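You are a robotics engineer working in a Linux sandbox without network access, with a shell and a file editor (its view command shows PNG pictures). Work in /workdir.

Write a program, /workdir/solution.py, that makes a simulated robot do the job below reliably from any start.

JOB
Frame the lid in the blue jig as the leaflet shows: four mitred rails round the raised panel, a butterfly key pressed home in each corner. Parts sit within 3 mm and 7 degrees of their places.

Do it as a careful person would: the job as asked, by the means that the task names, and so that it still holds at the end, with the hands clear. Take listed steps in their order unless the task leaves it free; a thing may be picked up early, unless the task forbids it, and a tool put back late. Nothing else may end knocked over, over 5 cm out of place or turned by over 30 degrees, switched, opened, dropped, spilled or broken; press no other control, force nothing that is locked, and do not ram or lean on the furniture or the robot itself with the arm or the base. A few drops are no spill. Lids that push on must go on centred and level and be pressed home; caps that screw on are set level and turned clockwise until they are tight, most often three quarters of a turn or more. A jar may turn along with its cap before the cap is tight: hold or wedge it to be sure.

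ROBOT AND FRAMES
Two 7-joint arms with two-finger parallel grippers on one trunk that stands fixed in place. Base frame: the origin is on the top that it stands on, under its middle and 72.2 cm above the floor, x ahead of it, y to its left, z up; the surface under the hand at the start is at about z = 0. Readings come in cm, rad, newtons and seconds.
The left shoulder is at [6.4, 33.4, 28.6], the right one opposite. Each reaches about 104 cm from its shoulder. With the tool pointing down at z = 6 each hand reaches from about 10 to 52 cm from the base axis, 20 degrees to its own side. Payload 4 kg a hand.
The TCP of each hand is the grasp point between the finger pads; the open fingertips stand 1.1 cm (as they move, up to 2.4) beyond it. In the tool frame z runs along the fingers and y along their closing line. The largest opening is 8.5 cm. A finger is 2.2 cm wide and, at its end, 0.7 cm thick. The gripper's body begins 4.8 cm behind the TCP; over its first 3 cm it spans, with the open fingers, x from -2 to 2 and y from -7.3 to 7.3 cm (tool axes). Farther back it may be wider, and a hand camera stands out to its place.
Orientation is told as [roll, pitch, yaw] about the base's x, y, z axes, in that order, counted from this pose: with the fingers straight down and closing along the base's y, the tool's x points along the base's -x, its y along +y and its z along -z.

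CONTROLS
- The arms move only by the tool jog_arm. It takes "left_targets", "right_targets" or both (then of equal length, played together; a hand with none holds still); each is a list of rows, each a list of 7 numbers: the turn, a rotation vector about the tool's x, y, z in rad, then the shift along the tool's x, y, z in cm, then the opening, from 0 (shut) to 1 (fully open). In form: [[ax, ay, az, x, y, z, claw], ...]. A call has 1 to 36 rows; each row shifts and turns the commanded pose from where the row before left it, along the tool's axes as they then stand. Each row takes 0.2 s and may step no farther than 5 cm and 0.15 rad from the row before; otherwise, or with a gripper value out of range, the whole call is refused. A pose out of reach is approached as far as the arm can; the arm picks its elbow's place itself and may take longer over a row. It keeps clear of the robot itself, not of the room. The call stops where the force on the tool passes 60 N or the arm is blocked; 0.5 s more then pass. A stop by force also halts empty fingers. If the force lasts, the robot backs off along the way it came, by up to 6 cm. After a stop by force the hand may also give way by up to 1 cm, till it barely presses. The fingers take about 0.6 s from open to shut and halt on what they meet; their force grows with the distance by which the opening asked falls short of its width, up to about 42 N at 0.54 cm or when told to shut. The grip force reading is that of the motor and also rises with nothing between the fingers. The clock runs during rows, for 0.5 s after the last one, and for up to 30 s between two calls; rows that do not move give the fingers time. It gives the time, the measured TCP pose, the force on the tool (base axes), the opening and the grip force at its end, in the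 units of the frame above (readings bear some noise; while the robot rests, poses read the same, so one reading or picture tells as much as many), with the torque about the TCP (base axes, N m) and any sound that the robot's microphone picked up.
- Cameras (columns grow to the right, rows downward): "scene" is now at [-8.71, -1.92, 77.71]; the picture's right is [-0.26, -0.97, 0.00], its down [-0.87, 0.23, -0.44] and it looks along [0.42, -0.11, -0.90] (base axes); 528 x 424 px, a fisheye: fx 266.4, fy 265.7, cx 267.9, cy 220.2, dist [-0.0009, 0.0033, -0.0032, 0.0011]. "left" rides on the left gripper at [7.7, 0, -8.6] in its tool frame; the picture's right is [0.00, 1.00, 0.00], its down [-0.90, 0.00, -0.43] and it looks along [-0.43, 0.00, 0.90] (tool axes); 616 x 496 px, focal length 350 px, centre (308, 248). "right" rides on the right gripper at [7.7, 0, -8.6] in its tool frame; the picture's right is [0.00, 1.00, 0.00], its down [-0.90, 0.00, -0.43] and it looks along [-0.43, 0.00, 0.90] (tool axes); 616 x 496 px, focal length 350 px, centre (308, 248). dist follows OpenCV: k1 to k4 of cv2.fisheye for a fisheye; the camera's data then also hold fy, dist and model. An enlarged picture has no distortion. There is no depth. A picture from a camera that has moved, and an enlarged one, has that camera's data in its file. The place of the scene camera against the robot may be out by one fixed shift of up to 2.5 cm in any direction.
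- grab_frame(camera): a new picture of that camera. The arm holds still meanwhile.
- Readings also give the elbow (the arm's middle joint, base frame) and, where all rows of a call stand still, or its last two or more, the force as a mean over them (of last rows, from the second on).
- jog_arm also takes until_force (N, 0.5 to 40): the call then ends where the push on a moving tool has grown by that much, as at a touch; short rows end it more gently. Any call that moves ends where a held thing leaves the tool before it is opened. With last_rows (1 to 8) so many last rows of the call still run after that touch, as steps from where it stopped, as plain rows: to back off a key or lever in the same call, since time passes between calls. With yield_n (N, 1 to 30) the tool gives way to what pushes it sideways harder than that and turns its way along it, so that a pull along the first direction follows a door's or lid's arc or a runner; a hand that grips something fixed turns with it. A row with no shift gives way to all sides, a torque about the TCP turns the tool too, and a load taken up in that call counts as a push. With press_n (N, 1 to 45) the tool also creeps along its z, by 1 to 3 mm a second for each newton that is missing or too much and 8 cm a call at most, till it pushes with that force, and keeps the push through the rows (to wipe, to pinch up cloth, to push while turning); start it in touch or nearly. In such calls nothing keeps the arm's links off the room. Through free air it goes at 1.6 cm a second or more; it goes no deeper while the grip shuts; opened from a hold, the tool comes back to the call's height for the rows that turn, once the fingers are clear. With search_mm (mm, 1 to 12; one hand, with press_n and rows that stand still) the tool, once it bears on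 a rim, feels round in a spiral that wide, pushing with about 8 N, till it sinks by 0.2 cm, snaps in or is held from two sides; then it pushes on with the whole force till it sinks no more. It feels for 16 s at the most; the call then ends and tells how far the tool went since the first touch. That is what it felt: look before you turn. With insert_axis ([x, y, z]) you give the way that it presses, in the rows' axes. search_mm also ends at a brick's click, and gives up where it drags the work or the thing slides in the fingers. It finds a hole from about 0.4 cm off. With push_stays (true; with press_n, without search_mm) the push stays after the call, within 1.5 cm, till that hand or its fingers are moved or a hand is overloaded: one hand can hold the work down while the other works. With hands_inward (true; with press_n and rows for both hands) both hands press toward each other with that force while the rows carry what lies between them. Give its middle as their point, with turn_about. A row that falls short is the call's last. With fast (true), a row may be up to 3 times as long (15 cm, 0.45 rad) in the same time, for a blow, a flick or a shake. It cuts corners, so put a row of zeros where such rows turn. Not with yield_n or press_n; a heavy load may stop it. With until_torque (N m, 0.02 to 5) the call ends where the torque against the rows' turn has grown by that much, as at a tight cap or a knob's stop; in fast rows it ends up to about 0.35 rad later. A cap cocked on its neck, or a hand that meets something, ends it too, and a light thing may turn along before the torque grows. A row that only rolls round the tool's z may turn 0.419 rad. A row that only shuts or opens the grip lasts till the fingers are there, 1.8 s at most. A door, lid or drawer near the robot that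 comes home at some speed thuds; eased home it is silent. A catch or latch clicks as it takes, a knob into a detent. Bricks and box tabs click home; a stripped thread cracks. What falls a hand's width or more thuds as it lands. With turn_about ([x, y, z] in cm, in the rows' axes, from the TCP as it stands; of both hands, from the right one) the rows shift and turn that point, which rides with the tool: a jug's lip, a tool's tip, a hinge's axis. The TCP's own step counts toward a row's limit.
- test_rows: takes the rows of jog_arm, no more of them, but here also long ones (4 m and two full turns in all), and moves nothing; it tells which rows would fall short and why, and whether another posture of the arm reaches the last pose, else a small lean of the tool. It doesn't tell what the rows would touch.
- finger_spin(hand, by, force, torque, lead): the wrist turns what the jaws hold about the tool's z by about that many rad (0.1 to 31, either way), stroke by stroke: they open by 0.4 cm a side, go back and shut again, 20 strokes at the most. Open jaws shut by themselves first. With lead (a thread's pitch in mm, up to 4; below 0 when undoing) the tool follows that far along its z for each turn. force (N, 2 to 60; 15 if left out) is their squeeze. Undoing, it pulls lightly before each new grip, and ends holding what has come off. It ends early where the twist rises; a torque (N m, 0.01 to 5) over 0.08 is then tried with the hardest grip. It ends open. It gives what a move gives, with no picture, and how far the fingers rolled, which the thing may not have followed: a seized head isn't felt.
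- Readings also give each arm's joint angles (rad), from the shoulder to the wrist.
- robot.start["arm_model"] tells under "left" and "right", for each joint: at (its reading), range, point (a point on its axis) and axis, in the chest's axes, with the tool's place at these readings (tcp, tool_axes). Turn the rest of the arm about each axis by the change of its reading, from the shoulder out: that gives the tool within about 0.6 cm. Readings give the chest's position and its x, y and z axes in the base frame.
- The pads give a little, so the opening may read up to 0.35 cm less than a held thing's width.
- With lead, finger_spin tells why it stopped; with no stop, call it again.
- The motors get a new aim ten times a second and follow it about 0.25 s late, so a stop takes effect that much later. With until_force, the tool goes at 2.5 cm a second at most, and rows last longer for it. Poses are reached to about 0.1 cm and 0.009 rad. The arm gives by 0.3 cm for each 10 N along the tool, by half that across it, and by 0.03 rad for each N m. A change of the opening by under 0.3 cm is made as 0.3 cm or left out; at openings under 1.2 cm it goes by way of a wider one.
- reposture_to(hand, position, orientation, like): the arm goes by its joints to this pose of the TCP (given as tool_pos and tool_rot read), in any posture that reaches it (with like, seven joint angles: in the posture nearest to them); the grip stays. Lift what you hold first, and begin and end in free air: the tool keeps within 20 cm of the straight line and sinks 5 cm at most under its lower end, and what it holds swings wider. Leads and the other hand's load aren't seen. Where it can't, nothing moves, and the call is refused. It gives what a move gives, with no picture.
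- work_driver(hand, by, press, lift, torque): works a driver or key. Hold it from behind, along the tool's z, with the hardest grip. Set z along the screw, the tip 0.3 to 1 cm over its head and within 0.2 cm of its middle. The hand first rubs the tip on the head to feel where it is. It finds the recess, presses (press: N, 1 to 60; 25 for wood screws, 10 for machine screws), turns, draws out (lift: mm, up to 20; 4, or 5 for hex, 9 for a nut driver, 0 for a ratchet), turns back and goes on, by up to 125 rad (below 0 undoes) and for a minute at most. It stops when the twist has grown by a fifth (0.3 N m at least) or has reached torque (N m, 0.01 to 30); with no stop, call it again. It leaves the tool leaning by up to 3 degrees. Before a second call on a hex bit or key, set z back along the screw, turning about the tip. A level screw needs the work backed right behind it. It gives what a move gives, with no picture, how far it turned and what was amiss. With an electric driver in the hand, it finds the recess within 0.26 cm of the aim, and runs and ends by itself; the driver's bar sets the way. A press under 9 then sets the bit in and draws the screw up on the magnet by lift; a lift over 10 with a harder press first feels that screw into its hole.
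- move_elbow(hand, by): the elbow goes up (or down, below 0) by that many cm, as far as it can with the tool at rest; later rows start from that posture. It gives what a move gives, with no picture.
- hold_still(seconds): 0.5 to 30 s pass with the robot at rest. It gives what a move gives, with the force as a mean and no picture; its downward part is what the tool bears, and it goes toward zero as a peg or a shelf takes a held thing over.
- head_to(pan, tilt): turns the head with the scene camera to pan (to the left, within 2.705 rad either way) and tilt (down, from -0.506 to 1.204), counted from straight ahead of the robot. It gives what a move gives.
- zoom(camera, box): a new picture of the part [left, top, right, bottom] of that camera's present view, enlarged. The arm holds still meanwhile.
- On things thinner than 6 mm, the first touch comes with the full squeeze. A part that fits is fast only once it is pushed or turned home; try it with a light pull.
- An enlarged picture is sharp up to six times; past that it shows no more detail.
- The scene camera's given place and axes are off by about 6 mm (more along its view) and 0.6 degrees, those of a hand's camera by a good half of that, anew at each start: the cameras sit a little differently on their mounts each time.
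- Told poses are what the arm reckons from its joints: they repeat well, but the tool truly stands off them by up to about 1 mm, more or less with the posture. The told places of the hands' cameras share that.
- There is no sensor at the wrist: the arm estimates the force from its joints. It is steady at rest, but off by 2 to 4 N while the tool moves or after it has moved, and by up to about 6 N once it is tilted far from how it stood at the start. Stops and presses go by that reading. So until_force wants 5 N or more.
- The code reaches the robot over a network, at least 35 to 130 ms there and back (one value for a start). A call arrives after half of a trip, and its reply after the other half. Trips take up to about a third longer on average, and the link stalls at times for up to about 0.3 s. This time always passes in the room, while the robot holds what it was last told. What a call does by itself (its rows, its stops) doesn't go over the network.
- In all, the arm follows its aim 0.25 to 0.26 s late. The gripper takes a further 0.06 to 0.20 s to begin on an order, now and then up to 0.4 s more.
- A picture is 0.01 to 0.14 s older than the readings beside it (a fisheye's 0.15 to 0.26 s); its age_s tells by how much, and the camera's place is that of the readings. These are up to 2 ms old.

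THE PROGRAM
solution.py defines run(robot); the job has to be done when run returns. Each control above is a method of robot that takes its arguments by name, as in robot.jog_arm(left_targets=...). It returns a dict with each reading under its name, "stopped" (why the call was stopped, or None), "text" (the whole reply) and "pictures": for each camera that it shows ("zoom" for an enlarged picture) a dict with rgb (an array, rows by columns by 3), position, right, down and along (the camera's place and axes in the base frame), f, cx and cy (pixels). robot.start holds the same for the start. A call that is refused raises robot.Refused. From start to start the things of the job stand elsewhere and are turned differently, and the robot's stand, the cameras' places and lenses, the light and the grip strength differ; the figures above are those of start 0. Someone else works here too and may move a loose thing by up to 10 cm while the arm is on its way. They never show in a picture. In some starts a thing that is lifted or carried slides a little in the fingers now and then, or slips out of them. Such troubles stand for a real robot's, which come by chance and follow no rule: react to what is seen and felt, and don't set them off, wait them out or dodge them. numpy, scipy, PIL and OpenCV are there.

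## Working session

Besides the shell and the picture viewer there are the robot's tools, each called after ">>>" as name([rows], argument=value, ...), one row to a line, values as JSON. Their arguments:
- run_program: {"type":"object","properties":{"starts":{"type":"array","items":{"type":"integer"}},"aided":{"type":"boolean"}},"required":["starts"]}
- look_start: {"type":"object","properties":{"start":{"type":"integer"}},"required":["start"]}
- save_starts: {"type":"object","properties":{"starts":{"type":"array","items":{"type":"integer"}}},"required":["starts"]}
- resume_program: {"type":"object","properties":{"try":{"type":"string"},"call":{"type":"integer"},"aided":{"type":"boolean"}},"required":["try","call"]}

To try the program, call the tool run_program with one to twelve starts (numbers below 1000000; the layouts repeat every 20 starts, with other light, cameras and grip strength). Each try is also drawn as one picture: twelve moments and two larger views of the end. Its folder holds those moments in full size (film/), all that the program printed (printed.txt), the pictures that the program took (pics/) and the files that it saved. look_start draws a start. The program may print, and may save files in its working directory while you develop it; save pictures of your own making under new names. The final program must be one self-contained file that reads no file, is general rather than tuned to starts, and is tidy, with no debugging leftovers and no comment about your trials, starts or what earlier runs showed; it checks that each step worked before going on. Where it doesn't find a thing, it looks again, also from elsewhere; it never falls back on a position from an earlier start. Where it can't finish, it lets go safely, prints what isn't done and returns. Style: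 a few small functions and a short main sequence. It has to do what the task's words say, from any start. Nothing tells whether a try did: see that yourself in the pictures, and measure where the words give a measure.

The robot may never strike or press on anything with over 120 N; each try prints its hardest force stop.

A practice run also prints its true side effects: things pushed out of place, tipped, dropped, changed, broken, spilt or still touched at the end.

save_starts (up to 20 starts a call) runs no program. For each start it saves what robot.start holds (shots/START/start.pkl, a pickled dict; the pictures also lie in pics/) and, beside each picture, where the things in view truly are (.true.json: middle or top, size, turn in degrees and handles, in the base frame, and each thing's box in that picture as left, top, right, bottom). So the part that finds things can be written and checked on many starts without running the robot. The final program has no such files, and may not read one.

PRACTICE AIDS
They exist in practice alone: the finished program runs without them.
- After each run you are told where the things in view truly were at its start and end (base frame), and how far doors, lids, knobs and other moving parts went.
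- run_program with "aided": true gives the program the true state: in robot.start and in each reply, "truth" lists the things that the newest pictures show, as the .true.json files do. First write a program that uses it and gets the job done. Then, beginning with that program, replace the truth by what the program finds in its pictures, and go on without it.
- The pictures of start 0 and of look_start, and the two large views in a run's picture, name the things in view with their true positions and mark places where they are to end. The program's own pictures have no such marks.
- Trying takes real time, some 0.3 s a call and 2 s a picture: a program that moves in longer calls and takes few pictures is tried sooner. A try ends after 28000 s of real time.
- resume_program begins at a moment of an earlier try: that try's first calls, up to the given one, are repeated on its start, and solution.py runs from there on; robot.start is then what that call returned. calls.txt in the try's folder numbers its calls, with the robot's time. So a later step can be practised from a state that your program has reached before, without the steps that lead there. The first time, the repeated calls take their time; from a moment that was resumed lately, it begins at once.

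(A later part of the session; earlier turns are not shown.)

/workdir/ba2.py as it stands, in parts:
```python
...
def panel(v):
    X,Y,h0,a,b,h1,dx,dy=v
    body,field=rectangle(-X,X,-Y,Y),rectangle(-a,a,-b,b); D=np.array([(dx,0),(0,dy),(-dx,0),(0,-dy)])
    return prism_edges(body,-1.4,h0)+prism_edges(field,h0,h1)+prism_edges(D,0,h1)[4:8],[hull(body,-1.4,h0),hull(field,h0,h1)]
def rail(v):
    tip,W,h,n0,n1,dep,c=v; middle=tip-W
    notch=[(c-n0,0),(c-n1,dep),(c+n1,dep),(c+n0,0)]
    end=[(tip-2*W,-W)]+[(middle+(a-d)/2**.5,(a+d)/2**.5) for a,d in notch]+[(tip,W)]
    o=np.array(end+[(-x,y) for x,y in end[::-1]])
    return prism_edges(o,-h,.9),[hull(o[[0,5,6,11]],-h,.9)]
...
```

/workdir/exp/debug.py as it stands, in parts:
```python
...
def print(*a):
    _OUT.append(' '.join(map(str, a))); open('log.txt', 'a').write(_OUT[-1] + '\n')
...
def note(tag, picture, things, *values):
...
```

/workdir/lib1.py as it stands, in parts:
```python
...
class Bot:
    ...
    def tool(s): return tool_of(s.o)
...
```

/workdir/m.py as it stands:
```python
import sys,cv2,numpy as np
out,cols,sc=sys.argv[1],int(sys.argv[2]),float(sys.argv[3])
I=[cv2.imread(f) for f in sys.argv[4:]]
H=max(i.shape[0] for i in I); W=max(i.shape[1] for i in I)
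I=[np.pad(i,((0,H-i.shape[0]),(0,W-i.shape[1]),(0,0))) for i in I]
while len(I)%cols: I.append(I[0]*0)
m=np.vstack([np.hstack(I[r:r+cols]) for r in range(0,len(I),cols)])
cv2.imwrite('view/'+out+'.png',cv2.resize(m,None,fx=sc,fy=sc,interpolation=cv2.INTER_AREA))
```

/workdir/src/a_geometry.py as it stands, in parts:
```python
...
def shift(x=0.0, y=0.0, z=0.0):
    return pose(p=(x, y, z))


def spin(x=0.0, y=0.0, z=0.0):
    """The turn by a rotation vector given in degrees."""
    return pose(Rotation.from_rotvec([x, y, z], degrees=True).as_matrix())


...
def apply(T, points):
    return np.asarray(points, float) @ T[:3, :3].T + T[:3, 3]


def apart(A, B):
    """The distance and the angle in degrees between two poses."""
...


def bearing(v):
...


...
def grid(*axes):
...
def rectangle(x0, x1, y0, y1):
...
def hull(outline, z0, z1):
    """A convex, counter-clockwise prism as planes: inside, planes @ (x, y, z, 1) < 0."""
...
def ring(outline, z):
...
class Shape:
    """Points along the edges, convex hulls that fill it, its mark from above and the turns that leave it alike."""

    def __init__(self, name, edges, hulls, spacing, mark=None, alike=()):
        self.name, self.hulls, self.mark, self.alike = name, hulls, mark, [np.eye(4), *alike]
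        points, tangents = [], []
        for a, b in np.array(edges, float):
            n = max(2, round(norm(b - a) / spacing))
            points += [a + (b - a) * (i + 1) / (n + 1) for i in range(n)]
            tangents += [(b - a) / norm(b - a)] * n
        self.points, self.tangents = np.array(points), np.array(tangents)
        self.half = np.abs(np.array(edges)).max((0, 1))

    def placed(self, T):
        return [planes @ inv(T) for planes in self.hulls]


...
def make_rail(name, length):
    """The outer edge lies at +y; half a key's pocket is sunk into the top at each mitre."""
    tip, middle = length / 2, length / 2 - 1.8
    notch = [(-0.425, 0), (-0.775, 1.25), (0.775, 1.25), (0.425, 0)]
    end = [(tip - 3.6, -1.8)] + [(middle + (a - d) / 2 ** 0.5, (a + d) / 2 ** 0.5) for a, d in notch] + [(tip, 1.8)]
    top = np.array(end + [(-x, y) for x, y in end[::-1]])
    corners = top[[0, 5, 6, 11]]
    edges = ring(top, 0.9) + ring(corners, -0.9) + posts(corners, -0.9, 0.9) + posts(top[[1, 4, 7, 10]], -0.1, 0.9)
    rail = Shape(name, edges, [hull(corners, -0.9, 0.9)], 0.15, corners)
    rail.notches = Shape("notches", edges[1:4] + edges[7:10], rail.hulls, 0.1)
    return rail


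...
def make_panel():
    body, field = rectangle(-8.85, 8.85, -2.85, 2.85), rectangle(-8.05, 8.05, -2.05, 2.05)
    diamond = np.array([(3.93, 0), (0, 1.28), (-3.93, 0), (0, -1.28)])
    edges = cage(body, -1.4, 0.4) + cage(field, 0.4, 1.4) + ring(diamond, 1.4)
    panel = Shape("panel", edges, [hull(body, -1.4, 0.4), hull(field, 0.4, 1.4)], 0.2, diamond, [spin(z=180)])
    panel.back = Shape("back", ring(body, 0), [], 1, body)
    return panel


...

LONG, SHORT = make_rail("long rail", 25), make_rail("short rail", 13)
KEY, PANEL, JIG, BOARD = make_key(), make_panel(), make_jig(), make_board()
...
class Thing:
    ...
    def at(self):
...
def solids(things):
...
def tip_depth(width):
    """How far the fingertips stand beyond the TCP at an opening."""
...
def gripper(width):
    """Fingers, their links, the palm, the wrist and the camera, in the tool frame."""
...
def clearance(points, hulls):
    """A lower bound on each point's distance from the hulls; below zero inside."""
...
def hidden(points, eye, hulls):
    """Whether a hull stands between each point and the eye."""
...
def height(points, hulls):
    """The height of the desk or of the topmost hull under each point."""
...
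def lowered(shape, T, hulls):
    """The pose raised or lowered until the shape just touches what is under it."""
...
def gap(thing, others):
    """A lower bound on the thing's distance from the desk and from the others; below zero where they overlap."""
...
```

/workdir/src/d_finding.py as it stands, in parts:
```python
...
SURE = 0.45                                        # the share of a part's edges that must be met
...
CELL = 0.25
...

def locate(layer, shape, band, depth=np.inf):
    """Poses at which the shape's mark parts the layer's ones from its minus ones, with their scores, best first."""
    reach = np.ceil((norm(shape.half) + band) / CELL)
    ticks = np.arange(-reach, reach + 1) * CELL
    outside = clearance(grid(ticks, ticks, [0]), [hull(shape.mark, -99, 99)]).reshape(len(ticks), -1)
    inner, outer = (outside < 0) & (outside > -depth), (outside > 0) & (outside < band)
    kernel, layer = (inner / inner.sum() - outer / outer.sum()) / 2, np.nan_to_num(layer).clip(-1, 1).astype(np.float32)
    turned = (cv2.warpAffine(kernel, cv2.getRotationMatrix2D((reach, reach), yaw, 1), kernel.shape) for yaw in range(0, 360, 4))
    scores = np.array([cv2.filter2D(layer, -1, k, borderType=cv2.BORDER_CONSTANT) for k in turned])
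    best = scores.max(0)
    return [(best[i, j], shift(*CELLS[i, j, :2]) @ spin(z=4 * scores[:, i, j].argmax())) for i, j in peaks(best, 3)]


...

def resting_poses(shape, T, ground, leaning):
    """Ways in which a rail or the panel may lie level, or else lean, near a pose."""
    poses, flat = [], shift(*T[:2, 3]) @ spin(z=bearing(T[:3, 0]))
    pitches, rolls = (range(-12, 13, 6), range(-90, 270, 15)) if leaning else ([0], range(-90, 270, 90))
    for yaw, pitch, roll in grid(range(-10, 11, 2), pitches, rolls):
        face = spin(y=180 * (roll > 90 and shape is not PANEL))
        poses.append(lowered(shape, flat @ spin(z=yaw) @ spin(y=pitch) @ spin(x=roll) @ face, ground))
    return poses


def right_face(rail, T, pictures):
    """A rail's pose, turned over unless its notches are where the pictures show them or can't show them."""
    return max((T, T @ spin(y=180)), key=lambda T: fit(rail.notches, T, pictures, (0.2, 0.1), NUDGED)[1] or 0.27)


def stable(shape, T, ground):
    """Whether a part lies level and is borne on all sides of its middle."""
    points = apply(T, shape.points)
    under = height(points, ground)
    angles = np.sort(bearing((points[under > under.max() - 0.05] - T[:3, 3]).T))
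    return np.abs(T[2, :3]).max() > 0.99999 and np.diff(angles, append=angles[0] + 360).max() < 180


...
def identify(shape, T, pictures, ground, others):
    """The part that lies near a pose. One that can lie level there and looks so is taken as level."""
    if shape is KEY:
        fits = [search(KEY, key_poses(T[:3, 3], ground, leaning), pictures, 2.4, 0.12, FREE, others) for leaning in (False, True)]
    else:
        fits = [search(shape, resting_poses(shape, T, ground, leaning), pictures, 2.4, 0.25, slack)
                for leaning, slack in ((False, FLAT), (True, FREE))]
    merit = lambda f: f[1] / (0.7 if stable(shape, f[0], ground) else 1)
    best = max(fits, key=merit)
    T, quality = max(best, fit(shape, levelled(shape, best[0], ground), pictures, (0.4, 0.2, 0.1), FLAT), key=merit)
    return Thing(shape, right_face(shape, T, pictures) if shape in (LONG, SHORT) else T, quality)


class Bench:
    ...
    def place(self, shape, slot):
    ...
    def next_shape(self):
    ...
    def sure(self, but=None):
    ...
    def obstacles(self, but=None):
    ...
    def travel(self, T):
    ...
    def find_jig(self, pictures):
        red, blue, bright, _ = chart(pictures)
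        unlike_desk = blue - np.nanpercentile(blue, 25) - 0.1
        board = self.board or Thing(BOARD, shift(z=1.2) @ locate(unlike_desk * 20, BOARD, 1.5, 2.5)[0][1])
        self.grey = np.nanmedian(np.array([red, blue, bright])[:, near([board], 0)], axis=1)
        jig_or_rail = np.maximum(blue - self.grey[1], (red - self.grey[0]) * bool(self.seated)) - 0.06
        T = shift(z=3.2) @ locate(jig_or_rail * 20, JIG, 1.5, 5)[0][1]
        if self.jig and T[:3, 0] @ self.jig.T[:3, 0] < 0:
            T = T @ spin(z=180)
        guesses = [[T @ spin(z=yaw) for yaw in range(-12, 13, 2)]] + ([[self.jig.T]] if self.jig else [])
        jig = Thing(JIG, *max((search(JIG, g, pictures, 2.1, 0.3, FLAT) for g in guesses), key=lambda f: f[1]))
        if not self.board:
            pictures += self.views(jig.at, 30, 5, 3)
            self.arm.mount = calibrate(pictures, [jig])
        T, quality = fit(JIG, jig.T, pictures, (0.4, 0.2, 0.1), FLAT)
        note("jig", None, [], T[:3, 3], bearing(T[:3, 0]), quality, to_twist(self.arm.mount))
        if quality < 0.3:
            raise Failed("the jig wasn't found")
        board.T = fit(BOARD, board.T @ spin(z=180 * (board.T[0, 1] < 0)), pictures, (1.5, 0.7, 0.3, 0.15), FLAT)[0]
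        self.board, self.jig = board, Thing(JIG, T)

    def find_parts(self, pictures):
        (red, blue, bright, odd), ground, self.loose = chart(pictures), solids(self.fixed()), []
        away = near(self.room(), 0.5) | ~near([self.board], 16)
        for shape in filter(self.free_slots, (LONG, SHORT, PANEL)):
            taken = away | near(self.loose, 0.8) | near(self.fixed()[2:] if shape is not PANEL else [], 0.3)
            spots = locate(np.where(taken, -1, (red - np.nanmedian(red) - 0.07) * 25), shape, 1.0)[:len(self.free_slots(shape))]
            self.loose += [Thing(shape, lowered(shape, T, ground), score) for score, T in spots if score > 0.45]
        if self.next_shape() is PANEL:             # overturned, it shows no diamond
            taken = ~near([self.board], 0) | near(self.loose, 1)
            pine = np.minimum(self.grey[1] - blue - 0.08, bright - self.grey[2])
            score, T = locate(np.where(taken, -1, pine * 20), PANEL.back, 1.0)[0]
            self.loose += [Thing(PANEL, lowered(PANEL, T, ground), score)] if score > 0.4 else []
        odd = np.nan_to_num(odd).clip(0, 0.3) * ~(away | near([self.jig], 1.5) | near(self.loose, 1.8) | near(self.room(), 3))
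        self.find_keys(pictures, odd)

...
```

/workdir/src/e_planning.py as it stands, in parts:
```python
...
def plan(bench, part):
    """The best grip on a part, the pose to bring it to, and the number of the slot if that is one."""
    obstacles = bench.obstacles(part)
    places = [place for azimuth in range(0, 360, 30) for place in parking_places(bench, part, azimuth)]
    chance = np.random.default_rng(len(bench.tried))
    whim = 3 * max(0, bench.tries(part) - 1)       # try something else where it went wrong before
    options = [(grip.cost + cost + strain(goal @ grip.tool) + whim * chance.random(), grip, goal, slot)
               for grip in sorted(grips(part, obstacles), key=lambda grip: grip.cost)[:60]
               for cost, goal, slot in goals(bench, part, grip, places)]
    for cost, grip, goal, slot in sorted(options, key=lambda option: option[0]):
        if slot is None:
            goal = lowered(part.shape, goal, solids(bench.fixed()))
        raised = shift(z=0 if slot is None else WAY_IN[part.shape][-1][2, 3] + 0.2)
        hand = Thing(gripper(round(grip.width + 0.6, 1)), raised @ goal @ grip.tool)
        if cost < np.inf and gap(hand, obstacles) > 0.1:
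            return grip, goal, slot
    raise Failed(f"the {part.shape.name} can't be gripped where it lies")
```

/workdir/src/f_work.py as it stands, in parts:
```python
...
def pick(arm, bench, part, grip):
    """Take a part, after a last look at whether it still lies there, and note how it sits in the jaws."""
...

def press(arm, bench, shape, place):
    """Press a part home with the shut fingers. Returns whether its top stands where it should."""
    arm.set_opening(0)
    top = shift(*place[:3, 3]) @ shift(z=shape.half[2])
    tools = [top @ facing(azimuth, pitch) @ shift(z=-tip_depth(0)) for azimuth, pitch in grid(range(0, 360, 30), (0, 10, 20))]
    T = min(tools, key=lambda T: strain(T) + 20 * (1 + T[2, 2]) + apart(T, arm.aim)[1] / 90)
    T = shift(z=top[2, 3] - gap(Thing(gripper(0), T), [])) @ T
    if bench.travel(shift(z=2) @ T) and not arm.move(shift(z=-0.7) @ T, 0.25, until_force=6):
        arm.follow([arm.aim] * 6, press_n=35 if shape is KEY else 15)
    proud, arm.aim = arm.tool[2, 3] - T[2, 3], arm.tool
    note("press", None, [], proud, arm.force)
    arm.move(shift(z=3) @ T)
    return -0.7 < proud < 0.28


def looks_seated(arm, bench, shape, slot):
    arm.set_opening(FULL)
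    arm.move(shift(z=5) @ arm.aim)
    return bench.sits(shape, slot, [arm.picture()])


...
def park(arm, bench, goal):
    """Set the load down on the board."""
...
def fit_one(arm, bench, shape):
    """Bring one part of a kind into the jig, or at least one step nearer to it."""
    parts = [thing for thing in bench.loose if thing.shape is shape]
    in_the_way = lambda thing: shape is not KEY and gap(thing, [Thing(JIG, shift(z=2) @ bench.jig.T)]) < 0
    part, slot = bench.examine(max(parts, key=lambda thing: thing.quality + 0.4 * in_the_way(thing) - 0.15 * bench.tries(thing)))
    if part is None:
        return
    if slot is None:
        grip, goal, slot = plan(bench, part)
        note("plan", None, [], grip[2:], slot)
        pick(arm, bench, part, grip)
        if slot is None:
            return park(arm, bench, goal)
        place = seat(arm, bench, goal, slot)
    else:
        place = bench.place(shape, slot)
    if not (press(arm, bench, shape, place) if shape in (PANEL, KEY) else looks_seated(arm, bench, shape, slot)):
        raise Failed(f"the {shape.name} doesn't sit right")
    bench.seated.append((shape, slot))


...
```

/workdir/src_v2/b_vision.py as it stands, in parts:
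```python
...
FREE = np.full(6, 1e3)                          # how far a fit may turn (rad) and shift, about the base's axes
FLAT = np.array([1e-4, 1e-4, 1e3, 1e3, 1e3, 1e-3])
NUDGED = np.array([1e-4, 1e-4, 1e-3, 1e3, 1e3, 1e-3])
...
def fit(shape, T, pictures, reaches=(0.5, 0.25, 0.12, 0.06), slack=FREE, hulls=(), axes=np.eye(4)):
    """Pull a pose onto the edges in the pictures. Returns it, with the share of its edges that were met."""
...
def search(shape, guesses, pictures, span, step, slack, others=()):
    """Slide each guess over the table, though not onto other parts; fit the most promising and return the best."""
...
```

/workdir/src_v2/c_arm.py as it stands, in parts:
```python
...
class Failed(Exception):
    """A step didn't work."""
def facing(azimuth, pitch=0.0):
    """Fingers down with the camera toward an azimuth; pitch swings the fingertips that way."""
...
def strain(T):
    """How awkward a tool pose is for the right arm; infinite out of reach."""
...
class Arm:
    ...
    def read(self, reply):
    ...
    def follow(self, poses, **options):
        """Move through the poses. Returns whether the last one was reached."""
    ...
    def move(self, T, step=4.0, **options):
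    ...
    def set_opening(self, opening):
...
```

```bash
cd /workdir && grep -v "step\|place\|grip \| jig " runs/028*/log.txt | cut -c1-150 | head -75 | grep -v "load\|pick"
```

```text
 18 loose  (p [ 56. -22.   6.] 0.51) (p [ 54. -40.   3.] 0.83) (k [ 55. -55.   2.] 0.66) (k [ 56. -52.   2.] 0.67) (k [ 63. -42.   2.] 0.75) (k [ 68. 
 23 exam   panel [ 54.21 -21.25   6.4 ] [-0.  0.  1.] 0.21 TRUE d=[ 0.31 18.55  3.8 ] tilt 180
 23 TROUBLE absent panel
 28 exam   panel [ 55.23 -40.41   4.05] [-0.  1. -0.] 0.57 TRUE d=[ 1.33 -0.61  1.45] tilt 180
 28 plan   (2.80 4.40 1 2 1.50 -32) None
Trying again: the panel has moved
 43 loose  (p [ 49. -16.   6.] 0.51) (p [ 54. -40.   3.] 0.82) (k [ 55. -55.   2.] 0.70) (k [ 56. -52.   2.] 0.61) (k [ 63. -43.   2.] 0.78) (k [ 68. 
 48 exam   panel [ 50.97 -16.07   7.67] [0.2  0.98 0.03] 0.22 TRUE d=[-2.93 23.73  5.07] tilt 180
 48 TROUBLE absent panel
 53 exam   panel [ 53.87 -39.79   2.6 ] [-0. -0. -1.] 0.77 TRUE d=[-0.03  0.01  0.  ] tilt 180
 53 plan   (5.70 6.70 2 1 3.55 -45) None
 63 park   r[ 0.09  0.25 -0.03] t[-0.417 -0.063 -0.159] [2.4 2.7 0.8]
 64 stopped: stopped in row 23 (right hand): the held thing left the tool; the commanded pose is now the measured one
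 64 laid   [ 54.6  -39.33   9.45] [3.  1.7 0.1] 4.16
 65 laid   [ 54.79 -39.17   3.92] [1.4 3.5 7.3] 0.00
 77 loose  (p [ 50. -50.   3.] 0.75) (k [ 68. -38.   2.] 0.51) (k [ 55. -55.   2.] 0.76) (k [ 63. -42.   2.] 0.61) (k [ 56. -52.   2.] 0.75)
 82 exam   panel [ 49.67 -49.52   2.6 ] [0. 0. 1.] 0.67 TRUE d=[-0.03 -0.02  0.  ] tilt 0
 82 plan   (5.70 7.30 2 1 1.50 0) 0
TROUBLE ---- tumbled panel 70.41274461332486
Trying again: tumbled
105 loose  (p [ 28. -11.   3.] 0.62) (k [ 55. -55.   2.] 0.80) (k [ 56. -52.   2.] 0.73) (k [ 63. -43.   2.] 0.75) (k [ 68. -39.   2.] 0.58)
110 exam   panel [ 27.77 -10.89   2.6 ] [-0. -0.  1.] 0.73 TRUE d=[-0.03  0.01  0.  ] tilt 0
110 plan   (5.70 7.30 2 1 1.50 0) 0
125 floor  r[-0.12  0.13 -0.01] t[0.021 0.004 1.515] [-0.2 -0.7  0.7] -0.04
131 press  -0.05 [-2.4  0.2 14.9]
framed True
calls 132 pics 38 real s 1181 cpu 51 {'grab_frame': 53, 'jog_arm': 341, 'reposture_to': 120}
```

```bash
cd /workdir && grep " jig \|place \|pick\|grip " runs/028*/log.txt | cut -c1-130; python m.py a 3 0.5 runs/028_start5/n0[2356]*pick.jpg runs/028_start5/n06*load.jpg runs/028_start5/n028*exam.jpg runs/028_start5/n082*exam.jpg
```

```text
 18 jig    [ 43.79 -27.75   3.19] 48.21 0.71 r[ 0.2  -0.09  0.04] t[ 0.156 -0.002  0.175]
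 31 pick   0.28 (0.30 0.98)
 43 jig    [ 43.79 -27.72   3.19] 48.24 0.68 r[ 0.2  -0.09  0.04] t[ 0.156 -0.002  0.175]
 56 pick   0.65 (0.14 0.23)
 59 grip   5.71 5.70 30.10 [0.28 1.19 0.1  1.01 0.43 1.55 0.63]
 77 jig    [ 43.8  -27.72   3.19] 48.25 0.70 r[ 0.2  -0.09  0.04] t[ 0.156 -0.002  0.175]
 85 pick   0.69 (0.07 0.13)
 88 grip   5.71 5.70 30.20 [-0.34  0.74 -0.    1.76  0.01  0.65  1.25]
105 jig    [ 44.7  -28.43   3.2 ] 44.75 0.74 r[ 0.2  -0.09  0.04] t[ 0.156 -0.002  0.175]
113 pick   0.69 (0.07 0.10)
116 grip   5.71 5.70 29.70 [ 0.66  0.57 -0.19  2.25  0.29  0.34  0.01]
118 place  0.86 r[-0.   -0.   -0.01] t[-0.036  0.013  0.   ]
```

View /workdir/view/a.png

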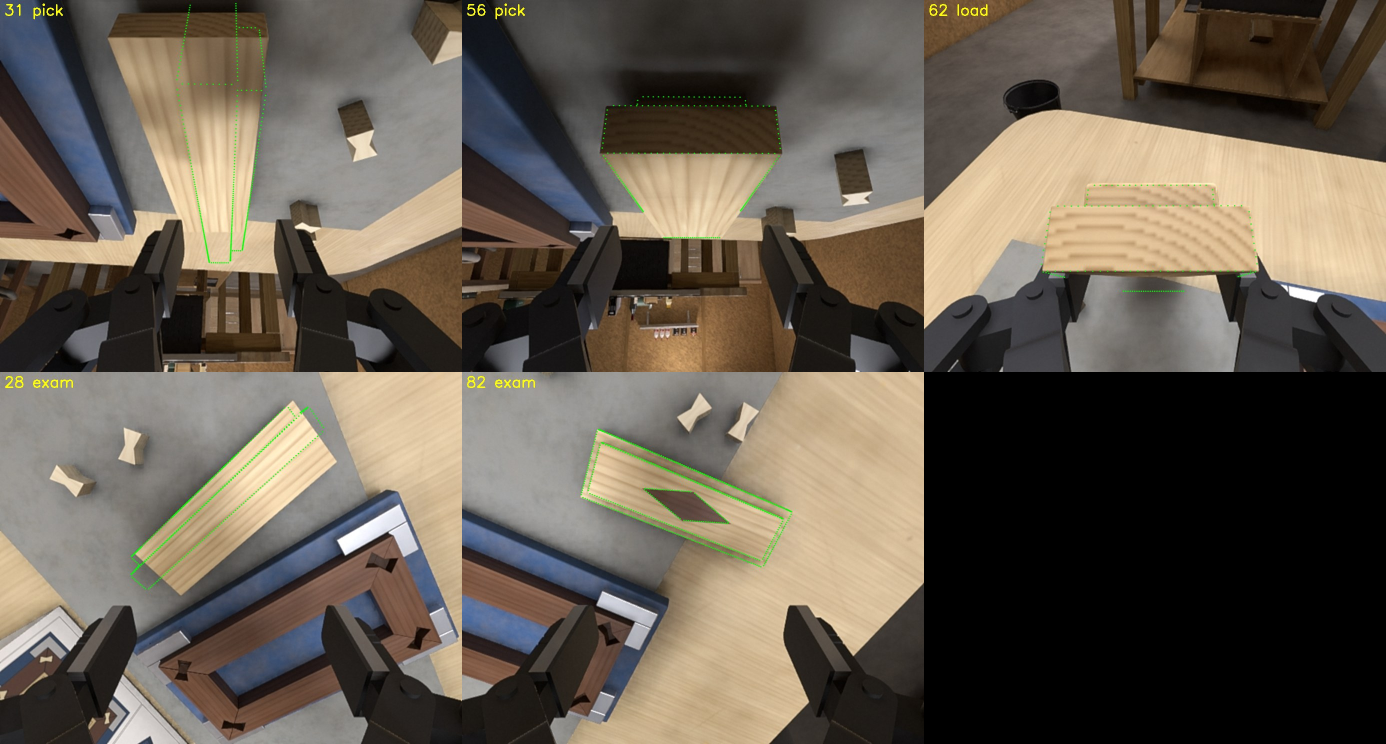

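```bash
cd /workdir && python - <<'E'
def sub(f,a,b):
    s=open(f).read(); assert s.count(a)==1,(f,a,s.count(a)); open(f,'w').write(s.replace(a,b))
D,W='src/d_finding.py','src/f_work.py'
s=open(D).read()
i,j=s.index('def resting_poses'),s.index('def right_face')
s=s[:i]+'''def resting_poses(shape, T, ground, rolls, pitches=(0,)):
    """Ways in which a rail or the panel may lie near a pose: on the ground there or, if level, on a lower floor beside it."""
    poses, flat = [], shift(*T[:2, 3]) @ spin(z=bearing(T[:3, 0]))
    floors = np.unique(height(apply(flat, shape.points), ground).round(1))
    for yaw, pitch, roll in grid(range(-10, 11, 2), pitches, rolls):
        P = flat @ spin(z=yaw) @ spin(y=pitch) @ spin(x=roll) @ spin(y=180 * (roll > 90 and shape is not PANEL))
        poses += [lowered(shape, P, ground)] if len(pitches) > 1 else [shift(z=z) @ lowered(shape, P, []) for z in floors]
    return poses


'''+s[j:]
open(D,'w').write(s)
sub(D,'''        fits = [search(shape, resting_poses(shape, T, ground, leaning), pictures, 2.4, 0.25, slack)
                for leaning, slack in ((False, FLAT), (True, FREE))]
''','''        fits = [search(shape, resting_poses(shape, T, ground, [roll]), pictures, 2.4, 0.25, FLAT) for roll in (0, 180, 90, -90)]
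        leaning = resting_poses(shape, T, ground, range(-90, 270, 15), range(-12, 13, 6))
        fits.append(search(shape, leaning, pictures, 2.4, 0.25, FREE))
''')
E
python t11.py >/dev/null; (OMP_NUM_THREADS=1 timeout 570 python t13.py 0 2 > /tmp/a0 2>&1 & OMP_NUM_THREADS=1 timeout 570 python t13.py 1 2 > /tmp/a1 2>&1; wait); cat /tmp/a0 /tmp/a1 | grep -c ok; cat /tmp/a0 /tmp/a1 | grep -v '^ok'; tail -n 3 /tmp/a0 /tmp/a1
```

```text
178
BAD 022_start8 121 short rail d 0.15 (was 0.15) tilt 15/18 q 0.84  3.5s
BAD 026_start11 76 long rail d 0.22 (was 0.22) tilt 11/4 q 0.75  4.0s
BAD 026_start9 358 short rail d 0.06 (was 0.09) tilt 11/16 q 0.80  3.3s
BAD 021_start3 105 short rail d 0.03 (was 0.04) tilt 13/17 q 0.72  3.2s
BAD 022_start3 106 short rail d 0.06 (was 0.06) tilt 12/17 q 0.72  3.3s
BAD 026_start11 263 panel d 0.90 (was 0.08) tilt 180/0 q 0.91  4.9s
BAD 026_start9 434 panel d 0.41 (was 0.41) tilt 18/19 q 0.73  4.7s
==> /tmp/a0 <==
ok  027_start9 211 short rail d 0.10 (was 0.10) tilt 180/180 q 0.61  3.1s
ok  027_start9 267 panel d 0.07 (was 0.07) tilt 0/0 q 0.71  4.9s
ok  028_start5 82 panel d 0.04 (was 0.04) tilt 0/0 q 0.67  4.9s

==> /tmp/a1 <==
ok  028_start5 28 panel d 0.01 (was 2.06) tilt 180/180 q 0.79  4.9s
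ok  028_start5 53 panel d 0.04 (was 0.04) tilt 180/180 q 0.77  4.7s
ok  028_start5 110 panel d 0.04 (was 0.04) tilt 0/0 q 0.73  4.7s
```

```bash
cd /workdir && python - <<'E'
def sub(f,a,b):
    s=open(f).read(); assert s.count(a)==1,(f,a,s.count(a)); open(f,'w').write(s.replace(a,b))
A,D,W='src/a_geometry.py','src/d_finding.py','src/f_work.py'
sub(A,'''    """Points along the edges, convex hulls that fill it, its mark from above and the turns that leave it alike."""

    def __init__(self, name, edges, hulls, spacing, mark=None, alike=()):
        self.name, self.hulls, self.mark, self.alike = name, hulls, mark, [np.eye(4), *alike]
''','''    """Points along the edges and convex hulls that fill it. A part also has a patch that shows from above,
    the turns that leave it alike, and edges that only its upper face has."""

    def __init__(self, name, edges, hulls, spacing, patch=None, alike=(), face=None):
        self.name, self.hulls, self.patch, self.alike = name, hulls, patch, [np.eye(4), *alike]
        self.face = face and Shape(name, face, hulls, 0.1)
''')
sub(A,'''    rail = Shape(name, edges, [hull(corners, -0.9, 0.9)], 0.15, corners)
    rail.notches = Shape("notches", edges[1:4] + edges[7:10], rail.hulls, 0.1)
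    return rail
''','''    return Shape(name, edges, [hull(corners, -0.9, 0.9)], 0.15, corners, face=edges[1:4] + edges[7:10])
''')
sub(A,'''    body, field = rectangle(-8.85, 8.85, -2.85, 2.85), rectangle(-8.05, 8.05, -2.05, 2.05)
''','''    body, field = PANEL_BODY, rectangle(-8.05, 8.05, -2.05, 2.05)
''')
sub(A,'''    panel = Shape("panel", edges, [hull(body, -1.4, 0.4), hull(field, 0.4, 1.4)], 0.2, diamond, [spin(z=180)])
    panel.back = Shape("back", ring(body, 0), [], 1, body)
    return panel
''','''    hulls = [hull(body, -1.4, 0.4), hull(field, 0.4, 1.4)]
    return Shape("panel", edges, hulls, 0.2, diamond, [spin(z=180)], ring(diamond, 1.4))
''')
sub(A,'''LONG, SHORT = make''','''PANEL_BODY = rectangle(-8.85, 8.85, -2.85, 2.85)
LONG, SHORT = make''')
sub(D,'''def locate(layer, shape, band, depth=np.inf):
    """Poses at which the shape's mark parts the layer's ones from its minus ones, with their scores, best first."""
    reach = np.ceil((norm(shape.half) + band) / CELL)
''','''def locate(layer, patch, band, depth=np.inf):
    """Poses at which a patch parts the layer's ones from its minus ones, with their scores, best first."""
    reach = np.ceil((norm(patch, axis=1).max() + band + 1) / CELL)
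''')
sub(D,"hull(shape.mark, -99, 99)","hull(patch, -99, 99)")
sub(D,"* 20, BOARD, 1.5","* 20, BOARD.patch, 1.5")
sub(D,"* 20, JIG, 1.5","* 20, JIG.patch, 1.5")
sub(D,"* 25), shape, 1.0)","* 25), shape.patch, 1.0)")
sub(D,"PANEL.back","PANEL_BODY")
s=open(D).read()
i,j=s.index('def right_face'),s.index('def stable')
s=s[:i]+'''def face_shown(shape, T, pictures):
    """How well the edges that only a part's upper face has are met; 0 where they are hidden."""
    return fit(shape.face, T, pictures, (0.2, 0.1), NUDGED)[1] if shape.face else 0


'''+s[j:]
open(D,'w').write(s)
sub(D,'''ground) else 1)
    best''','''ground) else 1) + face_shown(shape, f[0], pictures)
    best''')
sub(D,'''    return Thing(shape, right_face(shape, T, pictures) if shape in (LONG, SHORT) else T, quality)
''','''    if shape in (LONG, SHORT):                     # only its notches tell a rail from an overturned one
        T = max((T, T @ spin(y=180)), key=lambda T: face_shown(shape, T, pictures) or 0.27)
    return Thing(shape, T, quality)
''')
E
(OMP_NUM_THREADS=1 timeout 570 python t13.py 0 2 > /tmp/a0 2>&1 & OMP_NUM_THREADS=1 timeout 570 python t13.py 1 2 > /tmp/a1 2>&1; wait); cat /tmp/a0 /tmp/a1 | grep -c ok; cat /tmp/a0 /tmp/a1 | grep -v '^ok'; tail -n 3 /tmp/a0 /tmp/a1
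```

```text
175
BAD 022_start8 121 short rail d 0.15 (was 0.15) tilt 15/18 q 0.84  3.2s
BAD 026_start11 76 long rail d 0.22 (was 0.22) tilt 11/4 q 0.75  4.0s
BAD 026_start9 358 short rail d 0.06 (was 0.09) tilt 11/16 q 0.80  3.4s
BAD 026_start9 409 panel d 0.34 (was 0.10) tilt 1/0 q 0.80  5.2s
BAD 027_start9 55 long rail d 1.24 (was 0.07) tilt 90/180 q 0.41  4.3s
BAD 027_start9 211 short rail d 1.52 (was 0.10) tilt 90/180 q 0.34  3.4s
BAD 021_start3 105 short rail d 0.03 (was 0.04) tilt 13/17 q 0.72  3.1s
BAD 022_start3 106 short rail d 0.06 (was 0.06) tilt 12/17 q 0.72  3.3s
BAD 026_start9 434 panel d 0.41 (was 0.41) tilt 18/19 q 0.73  5.2s
BAD 028_start5 53 panel d 2.18 (was 0.04) tilt 90/180 q 0.41  5.2s
==> /tmp/a0 <==
BAD 027_start9 211 short rail d 1.52 (was 0.10) tilt 90/180 q 0.34  3.4s
ok  027_start9 267 panel d 0.07 (was 0.07) tilt 0/0 q 0.71  5.0s
ok  028_start5 82 panel d 0.22 (was 0.04) tilt 1/0 q 0.80  5.1s

==> /tmp/a1 <==
ok  028_start5 28 panel d 0.01 (was 2.06) tilt 180/180 q 0.79  5.2s
BAD 028_start5 53 panel d 2.18 (was 0.04) tilt 90/180 q 0.41  5.2s
ok  028_start5 110 panel d 0.04 (was 0.04) tilt 0/0 q 0.73  5.3s
```

```bash
cd /workdir && python - <<'E'
def sub(f,a,b):
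    s=open(f).read(); assert s.count(a)==1,(f,a,s.count(a)); open(f,'w').write(s.replace(a,b))
D='src/d_finding.py'
sub(D,'''ground) else 1) + face_shown(shape, f[0], pictures)
    best = max(fits, key=merit)
''','''ground) else 1)
    face_up = [(T, quality) for T, quality in fits if T[2, 2] > 0.7 and min(quality, face_shown(shape, T, pictures)) > SURE]
    best = max(face_up or fits, key=merit)
''')
E
(OMP_NUM_THREADS=1 timeout 570 python t13.py 0 2 > /tmp/a0 2>&1 & OMP_NUM_THREADS=1 timeout 570 python t13.py 1 2 > /tmp/a1 2>&1; wait); cat /tmp/a0 /tmp/a1 | grep -c ok; cat /tmp/a0 /tmp/a1 | grep -v '^ok'; grep -h "/180" /tmp/a0 /tmp/a1
```

```text
179
BAD 022_start8 121 short rail d 0.15 (was 0.15) tilt 15/18 q 0.84  3.3s
BAD 026_start11 76 long rail d 0.22 (was 0.22) tilt 11/4 q 0.75  4.0s
BAD 026_start9 358 short rail d 0.06 (was 0.09) tilt 11/16 q 0.80  3.1s
BAD 021_start3 105 short rail d 0.03 (was 0.04) tilt 13/17 q 0.72  3.1s
BAD 022_start3 106 short rail d 0.06 (was 0.06) tilt 12/17 q 0.72  3.3s
BAD 026_start9 434 panel d 0.41 (was 0.41) tilt 18/19 q 0.73  4.8s
ok  027_start9 55 long rail d 0.08 (was 0.07) tilt 180/180 q 0.62  4.0s
ok  027_start9 211 short rail d 0.10 (was 0.10) tilt 180/180 q 0.61  3.2s
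ok  026_start9 332 short rail d 0.08 (was 0.08) tilt 180/180 q 0.62  3.1s
ok  027_start5 55 long rail d 0.06 (was 0.06) tilt 180/180 q 0.73  3.9s
ok  028_start5 28 panel d 0.01 (was 2.06) tilt 180/180 q 0.79  5.0s
ok  028_start5 53 panel d 0.04 (was 0.04) tilt 180/180 q 0.77  4.9s
```

```bash
cd /workdir && python - <<'E'
def sub(f,a,b):
    s=open(f).read(); assert s.count(a)==1,(f,a,s.count(a)); open(f,'w').write(s.replace(a,b))
P,W='src/e_planning.py','src/f_work.py'
sub(P,'''    raise Failed(f"the {part.shape.name} can't be gripped where it lies")
''','''    return None, None, None


def way_out(bench, part):
    """The short slide that gives a part the most room."""
    others, chance = [thing for thing in bench.obstacles(part) if thing is not bench.board], np.random.default_rng(len(bench.tried))
    room = lambda slide: sum(gap(Thing(part.shape, shift(*f * slide[:2], 0.8) @ part.T), others) for f in (0.2, 0.5, 1))
    slides = [apply(spin(z=angle), (3, 0, 0)) for angle in range(0, 360, 30)]
    return shift(*max(slides, key=lambda slide: room(slide) + 0.1 * chance.random()))
''')
sub(P,"and the number of the slot if that is one.","and the slot's number if that is one; no grip where none fits.")
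s=open(W).read()
i,j=s.index('def press'),s.index('def looks_seated')
s=s[:i]+'''def touch(arm, bench, point, force):
    """Press on a point with the shut fingers. Returns the tool's pose at which they were expected to meet it."""
    arm.set_opening(0)
    tools = [shift(*point) @ facing(azimuth, pitch) @ shift(z=-tip_depth(0)) for azimuth, pitch in grid(range(0, 360, 30), (0, 10, 20))]
    T = min(tools, key=lambda T: strain(T) + 20 * (1 + T[2, 2]) + apart(T, arm.aim)[1] / 90 + 50 * (arm.gap(T, bench.room()) < 0.5))
    T = shift(z=point[2] - gap(Thing(gripper(0), T), [])) @ T
    if not bench.travel(shift(z=2) @ T):
        raise Failed("a place to press on is out of reach")
    if not arm.move(shift(z=-0.7) @ T, 0.25, until_force=6):
        arm.follow([arm.aim] * 6, press_n=force)
    arm.aim = arm.tool
    return T


def press(arm, bench, shape, place):
    """Press a part home. Returns whether its top stands where it should."""
    T = touch(arm, bench, place[:3, 3] + (0, 0, shape.half[2]), 35 if shape is KEY else 15)
    proud = arm.tool[2, 3] - T[2, 3]
    note("press", None, [], proud, arm.force)
    arm.move(shift(z=3) @ T)
    return -0.7 < proud < 0.28


def drag(arm, bench, part):
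    """Draw a part that can't be gripped into the open, with the fingertips on its top."""
    slide = way_out(bench, part)
    touch(arm, bench, np.r_[part.at[:2], height(part.at[None], solids([part]))], 8)
    arm.move(slide @ arm.aim, 0.3, press_n=8)
    note("drag", None, [], slide[:2, 3], arm.force)
    arm.move(shift(z=4) @ arm.tool)
    bench.loose.clear()


'''+s[j:]
open(W,'w').write(s)
sub(W,'''        note("plan", None''','''        if grip is None:
            return drag(arm, bench, part)
        note("plan", None''')
E
cat > exp/e7.py <<'E'


_plan, _shoved = plan, set()
_fit_one = fit_one
def plan(bench, part):
    global way_out
    if part.shape in _shoved or part.shape is PANEL or part.T[2, 2] < 0.99:
        return _plan(bench, part)
    _shoved.add(part.shape)
    arm = bench.arm
    grip, goal, slot = _plan(bench, part)
    pick(arm, bench, part, grip)
    # set it down beside the jig, then push it against the jig
    cands = []
    for a, d in ((0, 9), (180, 9), (90, 15), (270, 15)):
        for flip in (0, 180):
            G = bench.jig.T @ spin(z=a) @ shift(0, d + part.shape.half[1] + 1.9, -2 + part.shape.half[2]) @ spin(z=flip)
            if clearance(apply(G, part.shape.points)[:, :3] * (1, 1, 0) + (0, 0, .6), solids([bench.board])).max() < 0 and gap(Thing(part.shape, shift(z=.3) @ G), bench.sure()) > 1.4:
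                cands.append((strain(G @ grip.tool), G, -(bench.jig.T @ spin(z=a))[:3, 1]))
    if not cands: raise Failed("no place for the test")
    _, G, d = min(cands, key=lambda c: c[0])
    park(arm, bench, G)
    keep, way_out = way_out, lambda b, p: shift(*2.0 * d)
    drag(arm, bench, Thing(part.shape, G)); way_out = keep
    print("TROUBLE ---- shoved", part.shape.name)
    raise Failed("shoved")
_advance = advance
def advance(arm, bench):
    return bench.next_shape() is PANEL or _advance(arm, bench)
ROUNDS = 24
E
./build.sh exp/e7.py exp/debug.py && python -c "import solution"
```

```text
(no output)
```

>>> run_program(starts=[1,14], aided=true)

```text
start 1: the program ran to its end; ended at 463 s after 218 calls; force stops 0; side effects: none; picture: runs/029_start1/film.png
truly, at the start (base frame, cm): blue framing jig middle [33.6, -31.5, 2.7], turned -45.0 degrees; long mitred rail middle [19.2, -16.8, 2.1], turned 45.0 degrees; short mitred rail middle [4.8, -10.9, 2.1], turned 45.0 degrees; long mitred rail middle [14.1, -11.7, 2.1], turned 45.0 degrees; short mitred rail middle [20.9, 3.5, 2.1], turned -143.0 degrees; raised pine panel middle [47.4, -48.1, 2.6], turned 45.0 degrees; maple butterfly key middle [44.6, -65.5, 0.7], turned -32.0 degrees; maple butterfly key middle [45.1, -61.0, 2.4], turned 121.0 degrees; maple butterfly key middle [59.4, -44.7, 2.4], turned 86.0 degrees; maple butterfly key middle [59.3, -51.7, 2.4], turned -157.0 degrees; framed lid leaflet middle [55.1, -9.9, 13.3], turned -45.0 degrees; lid parts board middle [35.7, -29.4, 0.6], turned -45.0 degrees
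truly, at the end (base frame, cm): blue framing jig middle [33.6, -31.5, 2.7], turned -45.0 degrees; long mitred rail middle [30.3, -34.8, 4.1], turned -45.0 degrees; short mitred rail middle [26.0, -23.9, 4.1], turned -135.0 degrees; long mitred rail middle [37.0, -28.2, 4.1], turned 135.0 degrees; short mitred rail middle [41.2, -39.0, 4.1], turned 45.0 degrees; raised pine panel middle [47.4, -48.1, 2.6], turned 45.0 degrees; maple butterfly key middle [44.6, -65.5, 0.7], turned -32.0 degrees; maple butterfly key middle [45.1, -61.0, 2.4], turned 121.0 degrees; maple butterfly key middle [59.3, -51.7, 2.4], turned -157.0 degrees; lid parts board middle [35.7, -29.4, 0.6], turned -45.0 degrees; framed lid leaflet middle [55.1, -9.9, 13.3], turned -45.0 degrees
Trying again: the long rail has moved
TROUBLE ---- shoved short rail
Trying again: shoved
The lid is framed.
calls 218 pics 56 real s 880 cpu 53 {'reposture_to': 147, 'jog_arm': 587, 'grab_frame': 92, 'move_elbow': 2} reach: 0 surveys: 4

start 14: the program ran to its end; ended at 532 s after 269 calls; force stops 0; side effects: none; picture: runs/029_start14/film.png
truly, at the start (base frame, cm): blue framing jig middle [40.7, -24.4, 2.7], turned -45.0 degrees; long mitred rail middle [26.3, -9.8, 2.1], turned 45.0 degrees; short mitred rail middle [11.9, -3.8, 2.1], turned 45.0 degrees; long mitred rail middle [21.2, -4.7, 2.1], turned 45.0 degrees; short mitred rail middle [26.3, 15.1, 2.1], turned -94.0 degrees; raised pine panel middle [54.4, -41.0, 2.6], turned 45.0 degrees; maple butterfly key middle [63.6, -52.8, 2.4], turned -39.0 degrees; maple butterfly key middle [65.0, -61.4, 1.2], turned 19.0 degrees; maple butterfly key middle [72.3, -54.8, 0.7], turned -133.0 degrees; maple butterfly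 key middle [69.1, -46.9, 2.4], turned -40.0 degrees; framed lid leaflet middle [62.2, -2.8, 13.3], turned -45.0 degrees; lid parts board middle [42.8, -22.3, 0.6], turned -45.0 degrees
truly, at the end (base frame, cm): blue framing jig middle [40.7, -24.4, 2.7], turned -45.0 degrees; long mitred rail middle [37.3, -27.7, 4.1], turned -45.0 degrees; short mitred rail middle [48.3, -31.9, 4.1], turned 45.0 degrees; long mitred rail middle [44.0, -21.0, 4.1], turned 135.0 degrees; short mitred rail middle [33.1, -16.8, 4.1], turned -135.0 degrees; raised pine panel middle [54.4, -41.0, 2.6], turned 45.0 degrees; maple butterfly key middle [65.0, -61.4, 1.2], turned 19.0 degrees; lid parts board middle [42.8, -22.3, 0.6], turned -45.0 degrees; framed lid leaflet middle [62.2, -2.8, 13.3], turned -45.0 degrees
TROUBLE ---- shoved long rail
Trying again: shoved
Trying again: the long rail didn't go in
TROUBLE ---- shoved short rail
Trying again: shoved
The lid is framed.
calls 269 pics 68 real s 1044 cpu 68 {'reposture_to': 188, 'jog_arm': 693, 'grab_frame': 96} reach: 0 surveys: 6
```

```bash
cd /workdir && for d in runs/029*; do grep -v "step\|place \|grip \|floor" $d/log.txt | cut -c1-130 | head -75 | grep -v "load\|pick"; done
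```

```text
 21 jig    [ 33.52 -31.5    3.2 ] -45.05 0.71 r[-0.   -0.1   0.08] t[ 0.127 -0.029 -0.072]
 21 loose  (l [ 14. -12.   2.] 0.89) (l [ 19. -17.   2.] 0.87) (s [21.  4.  2.] 0.90) (s [  4. -11.   2.] 0.89) (p [ 47. -48.   3.
 26 exam   long rail [ 14.17 -11.86   2.21] [ 0. -0.  1.] 0.88 TRUE d=[ 0.07 -0.16  0.11] tilt 0
Trying again: the long rail has moved
 41 jig    [ 33.49 -31.52   3.2 ] -44.96 0.63 r[-0.   -0.1   0.08] t[ 0.127 -0.029 -0.072]
 41 loose  (l [ 19. -17.   2.] 0.88) (l [18. -9.  2.] 0.86) (s [21.  3.  2.] 0.90) (s [  5. -11.   2.] 0.88) (p [ 47. -48.   3.] 0
 46 exam   long rail [ 19.22 -16.93   2.23] [-0.  0.  1.] 0.78 TRUE d=[ 0.02 -0.13  0.13] tilt 0
 46 plan   (3.60 5.20 2 1 4 -10) 1
 67 sits   long rail 1 0.82 0.07 0.10
 72 exam   long rail [18.55 -8.99  2.1 ] [0. 0. 1.] 0.80 TRUE d=[-0.05 -0.19  0.  ] tilt 0
 72 plan   (3.60 5.20 2 1 4 0) 0
 92 sits   long rail 0 0.88 0.06 0.19
 97 exam   short rail [20.88  3.33  2.1 ] [-0.  0.  1.] 0.80 TRUE d=[-0.02 -0.17  0.  ] tilt 0
106 park   r[0.11 0.17 0.25] t[-0.009  0.133  0.017] [ 0.1 -1.5  2.5]
113 drag   [-1.41 -1.42] [3.7 1.9 8.5]
TROUBLE ---- shoved short rail
Trying again: shoved
126 jig    [ 33.5  -31.52   3.2 ] -44.99 0.70 r[-0.   -0.1   0.08] t[ 0.127 -0.029 -0.072]
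126 loose  (s [ 42. -24.   2.] 0.89) (s [  4. -11.   2.] 0.87) (p [ 47. -48.   3.] 0.71) (k [ 45. -61.   2.] 0.63) (k [ 44. -66.  
131 exam   short rail [ 41.35 -23.64   2.1 ] [-0.  0.  1.] 0.71 TRUE d=[-0.05 -0.04  0.  ] tilt 0
136 drag   [2.6 1.5] [ 0.3 -0.9  7.1]
147 jig    [ 33.5  -31.51   3.2 ] -45.00 0.64 r[-0.   -0.1   0.08] t[ 0.127 -0.029 -0.072]
147 loose  (s [ 44. -22.   2.] 0.90) (s [  5. -11.   2.] 0.88) (p [ 47. -48.   3.] 0.74) (k [ 45. -61.   2.] 0.64) (k [ 45. -66.  
152 exam   short rail [ 43.89 -22.16   2.1 ] [-0. -0.  1.] 0.76 TRUE d=[-0.01 -0.06  0.  ] tilt 0
152 plan   (3.60 5.20 2 1 0 0) 1
173 sits   short rail 1 0.91 0.07 0.25
178 exam   short rail [  4.77 -11.02   2.1 ] [-0.  0.  1.] 0.77 TRUE d=[-0.03 -0.12  0.  ] tilt 0
178 plan   (3.60 5.20 2 1 1 -10) None
189 park   r[ 0.   -0.25  0.2 ] t[0.155 0.049 0.039] [ 1.  -0.5  1.5]
196 exam   short rail [20.74 -1.82  2.1 ] [0. 0. 1.] 0.79 TRUE d=[ 0.04 -0.12  0.  ] tilt 0
196 plan   (3.60 5.20 2 1 1 10) 0
218 sits   short rail 0 0.93 0.05 0.17
The lid is framed.
calls 218 pics 56 real s 880 cpu 53 {'reposture_to': 147, 'jog_arm': 587, 'grab_frame': 92, 'move_elbow': 2}
 21 jig    [ 40.69 -24.41   3.2 ] -44.95 0.82 r[0.16 0.06 0.2 ] t[-0.411 -0.049 -0.486]
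 21 loose  (l [21. -4.  2.] 0.88) (l [ 26. -10.   2.] 0.84) (s [12. -4.  2.] 0.87) (s [26. 15.  2.] 0.86) (p [ 54. -41.   3.] 0.75
 26 exam   long rail [21.24 -4.66  2.1 ] [0. 0. 1.] 0.74 TRUE d=[0.04 0.04 0.  ] tilt 0
 35 park   r[ 0.13  0.11 -0.  ] t[-0.11  -0.047  0.102] [0.6 0.5 1.7]
 42 drag   [-1.41 -1.42] [3.3 2.  8.2]
TROUBLE ---- shoved long rail
Trying again: shoved
 55 jig    [ 40.67 -24.43   3.2 ] -45.01 0.85 r[0.16 0.06 0.2 ] t[-0.411 -0.049 -0.486]
 55 loose  (l [ 26. -10.   2.] 0.88) (l [ 48. -16.   4.] 0.86) (s [12. -4.  2.] 0.88) (s [26. 15.  2.] 0.86) (p [ 54. -41.   3.] 0
 60 exam   long rail [ 48.54 -16.82   2.1 ] [0. 0. 1.] 0.77 TRUE d=[ 0.04 -0.02  0.  ] tilt 0
 65 drag   [1.5 2.6] [ 0.4 -3.9  6.4]
 76 jig    [ 40.68 -24.42   3.2 ] -45.05 0.79 r[0.16 0.06 0.2 ] t[-0.411 -0.049 -0.486]
 76 loose  (l [ 26. -10.   2.] 0.88) (l [ 50. -14.   2.] 0.86) (s [12. -4.  2.] 0.88) (s [26. 15.  2.] 0.86) (p [ 54. -41.   3.] 0
 81 exam   long rail [26.37 -9.81  2.22] [-0.  0.  1.] 0.83 TRUE d=[ 0.07 -0.01  0.12] tilt 0
 81 plan   (3.60 5.20 2 1 4 0) 1
101 sits   long rail 1 0.82 0.10 0.17
106 exam   long rail [ 50.13 -14.42   2.1 ] [0. 0. 1.] 0.70 TRUE d=[ 0.03 -0.02  0.  ] tilt 0
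106 plan   (3.60 5.20 2 1 4 0) 0
Trying again: the long rail didn't go in
136 jig    [ 40.68 -24.42   3.2 ] -45.01 0.88 r[0.16 0.06 0.2 ] t[-0.411 -0.049 -0.486]
136 loose  (l [ 54. -16.   2.] 0.84) (s [12. -4.  2.] 0.88) (s [26. 15.  2.] 0.86) (p [ 54. -41.   3.] 0.76) (k [ 72. -55.   1.] 0
141 exam   long rail [ 53.63 -16.25   2.1 ] [0. 0. 1.] 0.82 TRUE d=[ 0.03 -0.05  0.  ] tilt 0
141 plan   (3.60 5.20 2 1 4 0) 0
161 sits   long rail 0 0.86 0.06 0.15
166 exam   short rail [11.88 -3.82  2.1 ] [-0. -0.  1.] 0.68 TRUE d=[-0.02 -0.02  0.  ] tilt 0
176 park   r[ 0.11 -0.06 -0.13] t[-0.062 -0.092  0.049] [ 1.   0.5 -0.7]
183 drag   [-1.41 -1.41] [3.7 3.2 6.9]
TROUBLE ---- shoved short rail
Trying again: shoved
196 jig    [ 40.68 -24.42   3.2 ] -45.04 0.80 r[0.16 0.06 0.2 ] t[-0.411 -0.049 -0.486]
196 loose  (s [ 49. -17.   2.] 0.89) (s [26. 15.  2.] 0.86) (p [ 54. -41.   3.] 0.77) (k [ 72. -55.   1.] 0.70) (k [ 65. -62.   1.
201 exam   short rail [26.38 15.13  2.1 ] [-0. -0.  1.] 0.65 TRUE d=[0.08 0.03 0.  ] tilt 0
201 plan   (3.60 5.20 2 1 0 0) 0
222 sits   short rail 0 0.91 0.04 0.22
227 exam   short rail [ 48.62 -16.76   2.1 ] [0. 0. 1.] 0.75 TRUE d=[ 0.02 -0.06  0.  ] tilt 0
232 drag   [2.6 1.5] [ 1.2 -0.7  8.6]
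243 jig    [ 40.69 -24.42   3.2 ] -45.00 0.78 r[0.16 0.06 0.2 ] t[-0.411 -0.049 -0.486]
243 loose  (s [ 51. -16.   2.] 0.86) (p [ 54. -41.   3.] 0.83) (k [ 65. -62.   1.] 0.67) (k [ 72. -55.   1.] 0.71) (k [ 64. -53.  
248 exam   short rail [ 51.13 -15.44   2.1 ] [-0. -0.  1.] 0.67 TRUE d=[ 0.03 -0.04  0.  ] tilt 0
248 plan   (3.60 5.20 2 1 1 0) 1
269 sits   short rail 1 0.86 0.02 0.07
The lid is framed.
calls 269 pics 68 real s 1044 cpu 68 {'reposture_to': 188, 'jog_arm': 693, 'grab_frame': 96}
```

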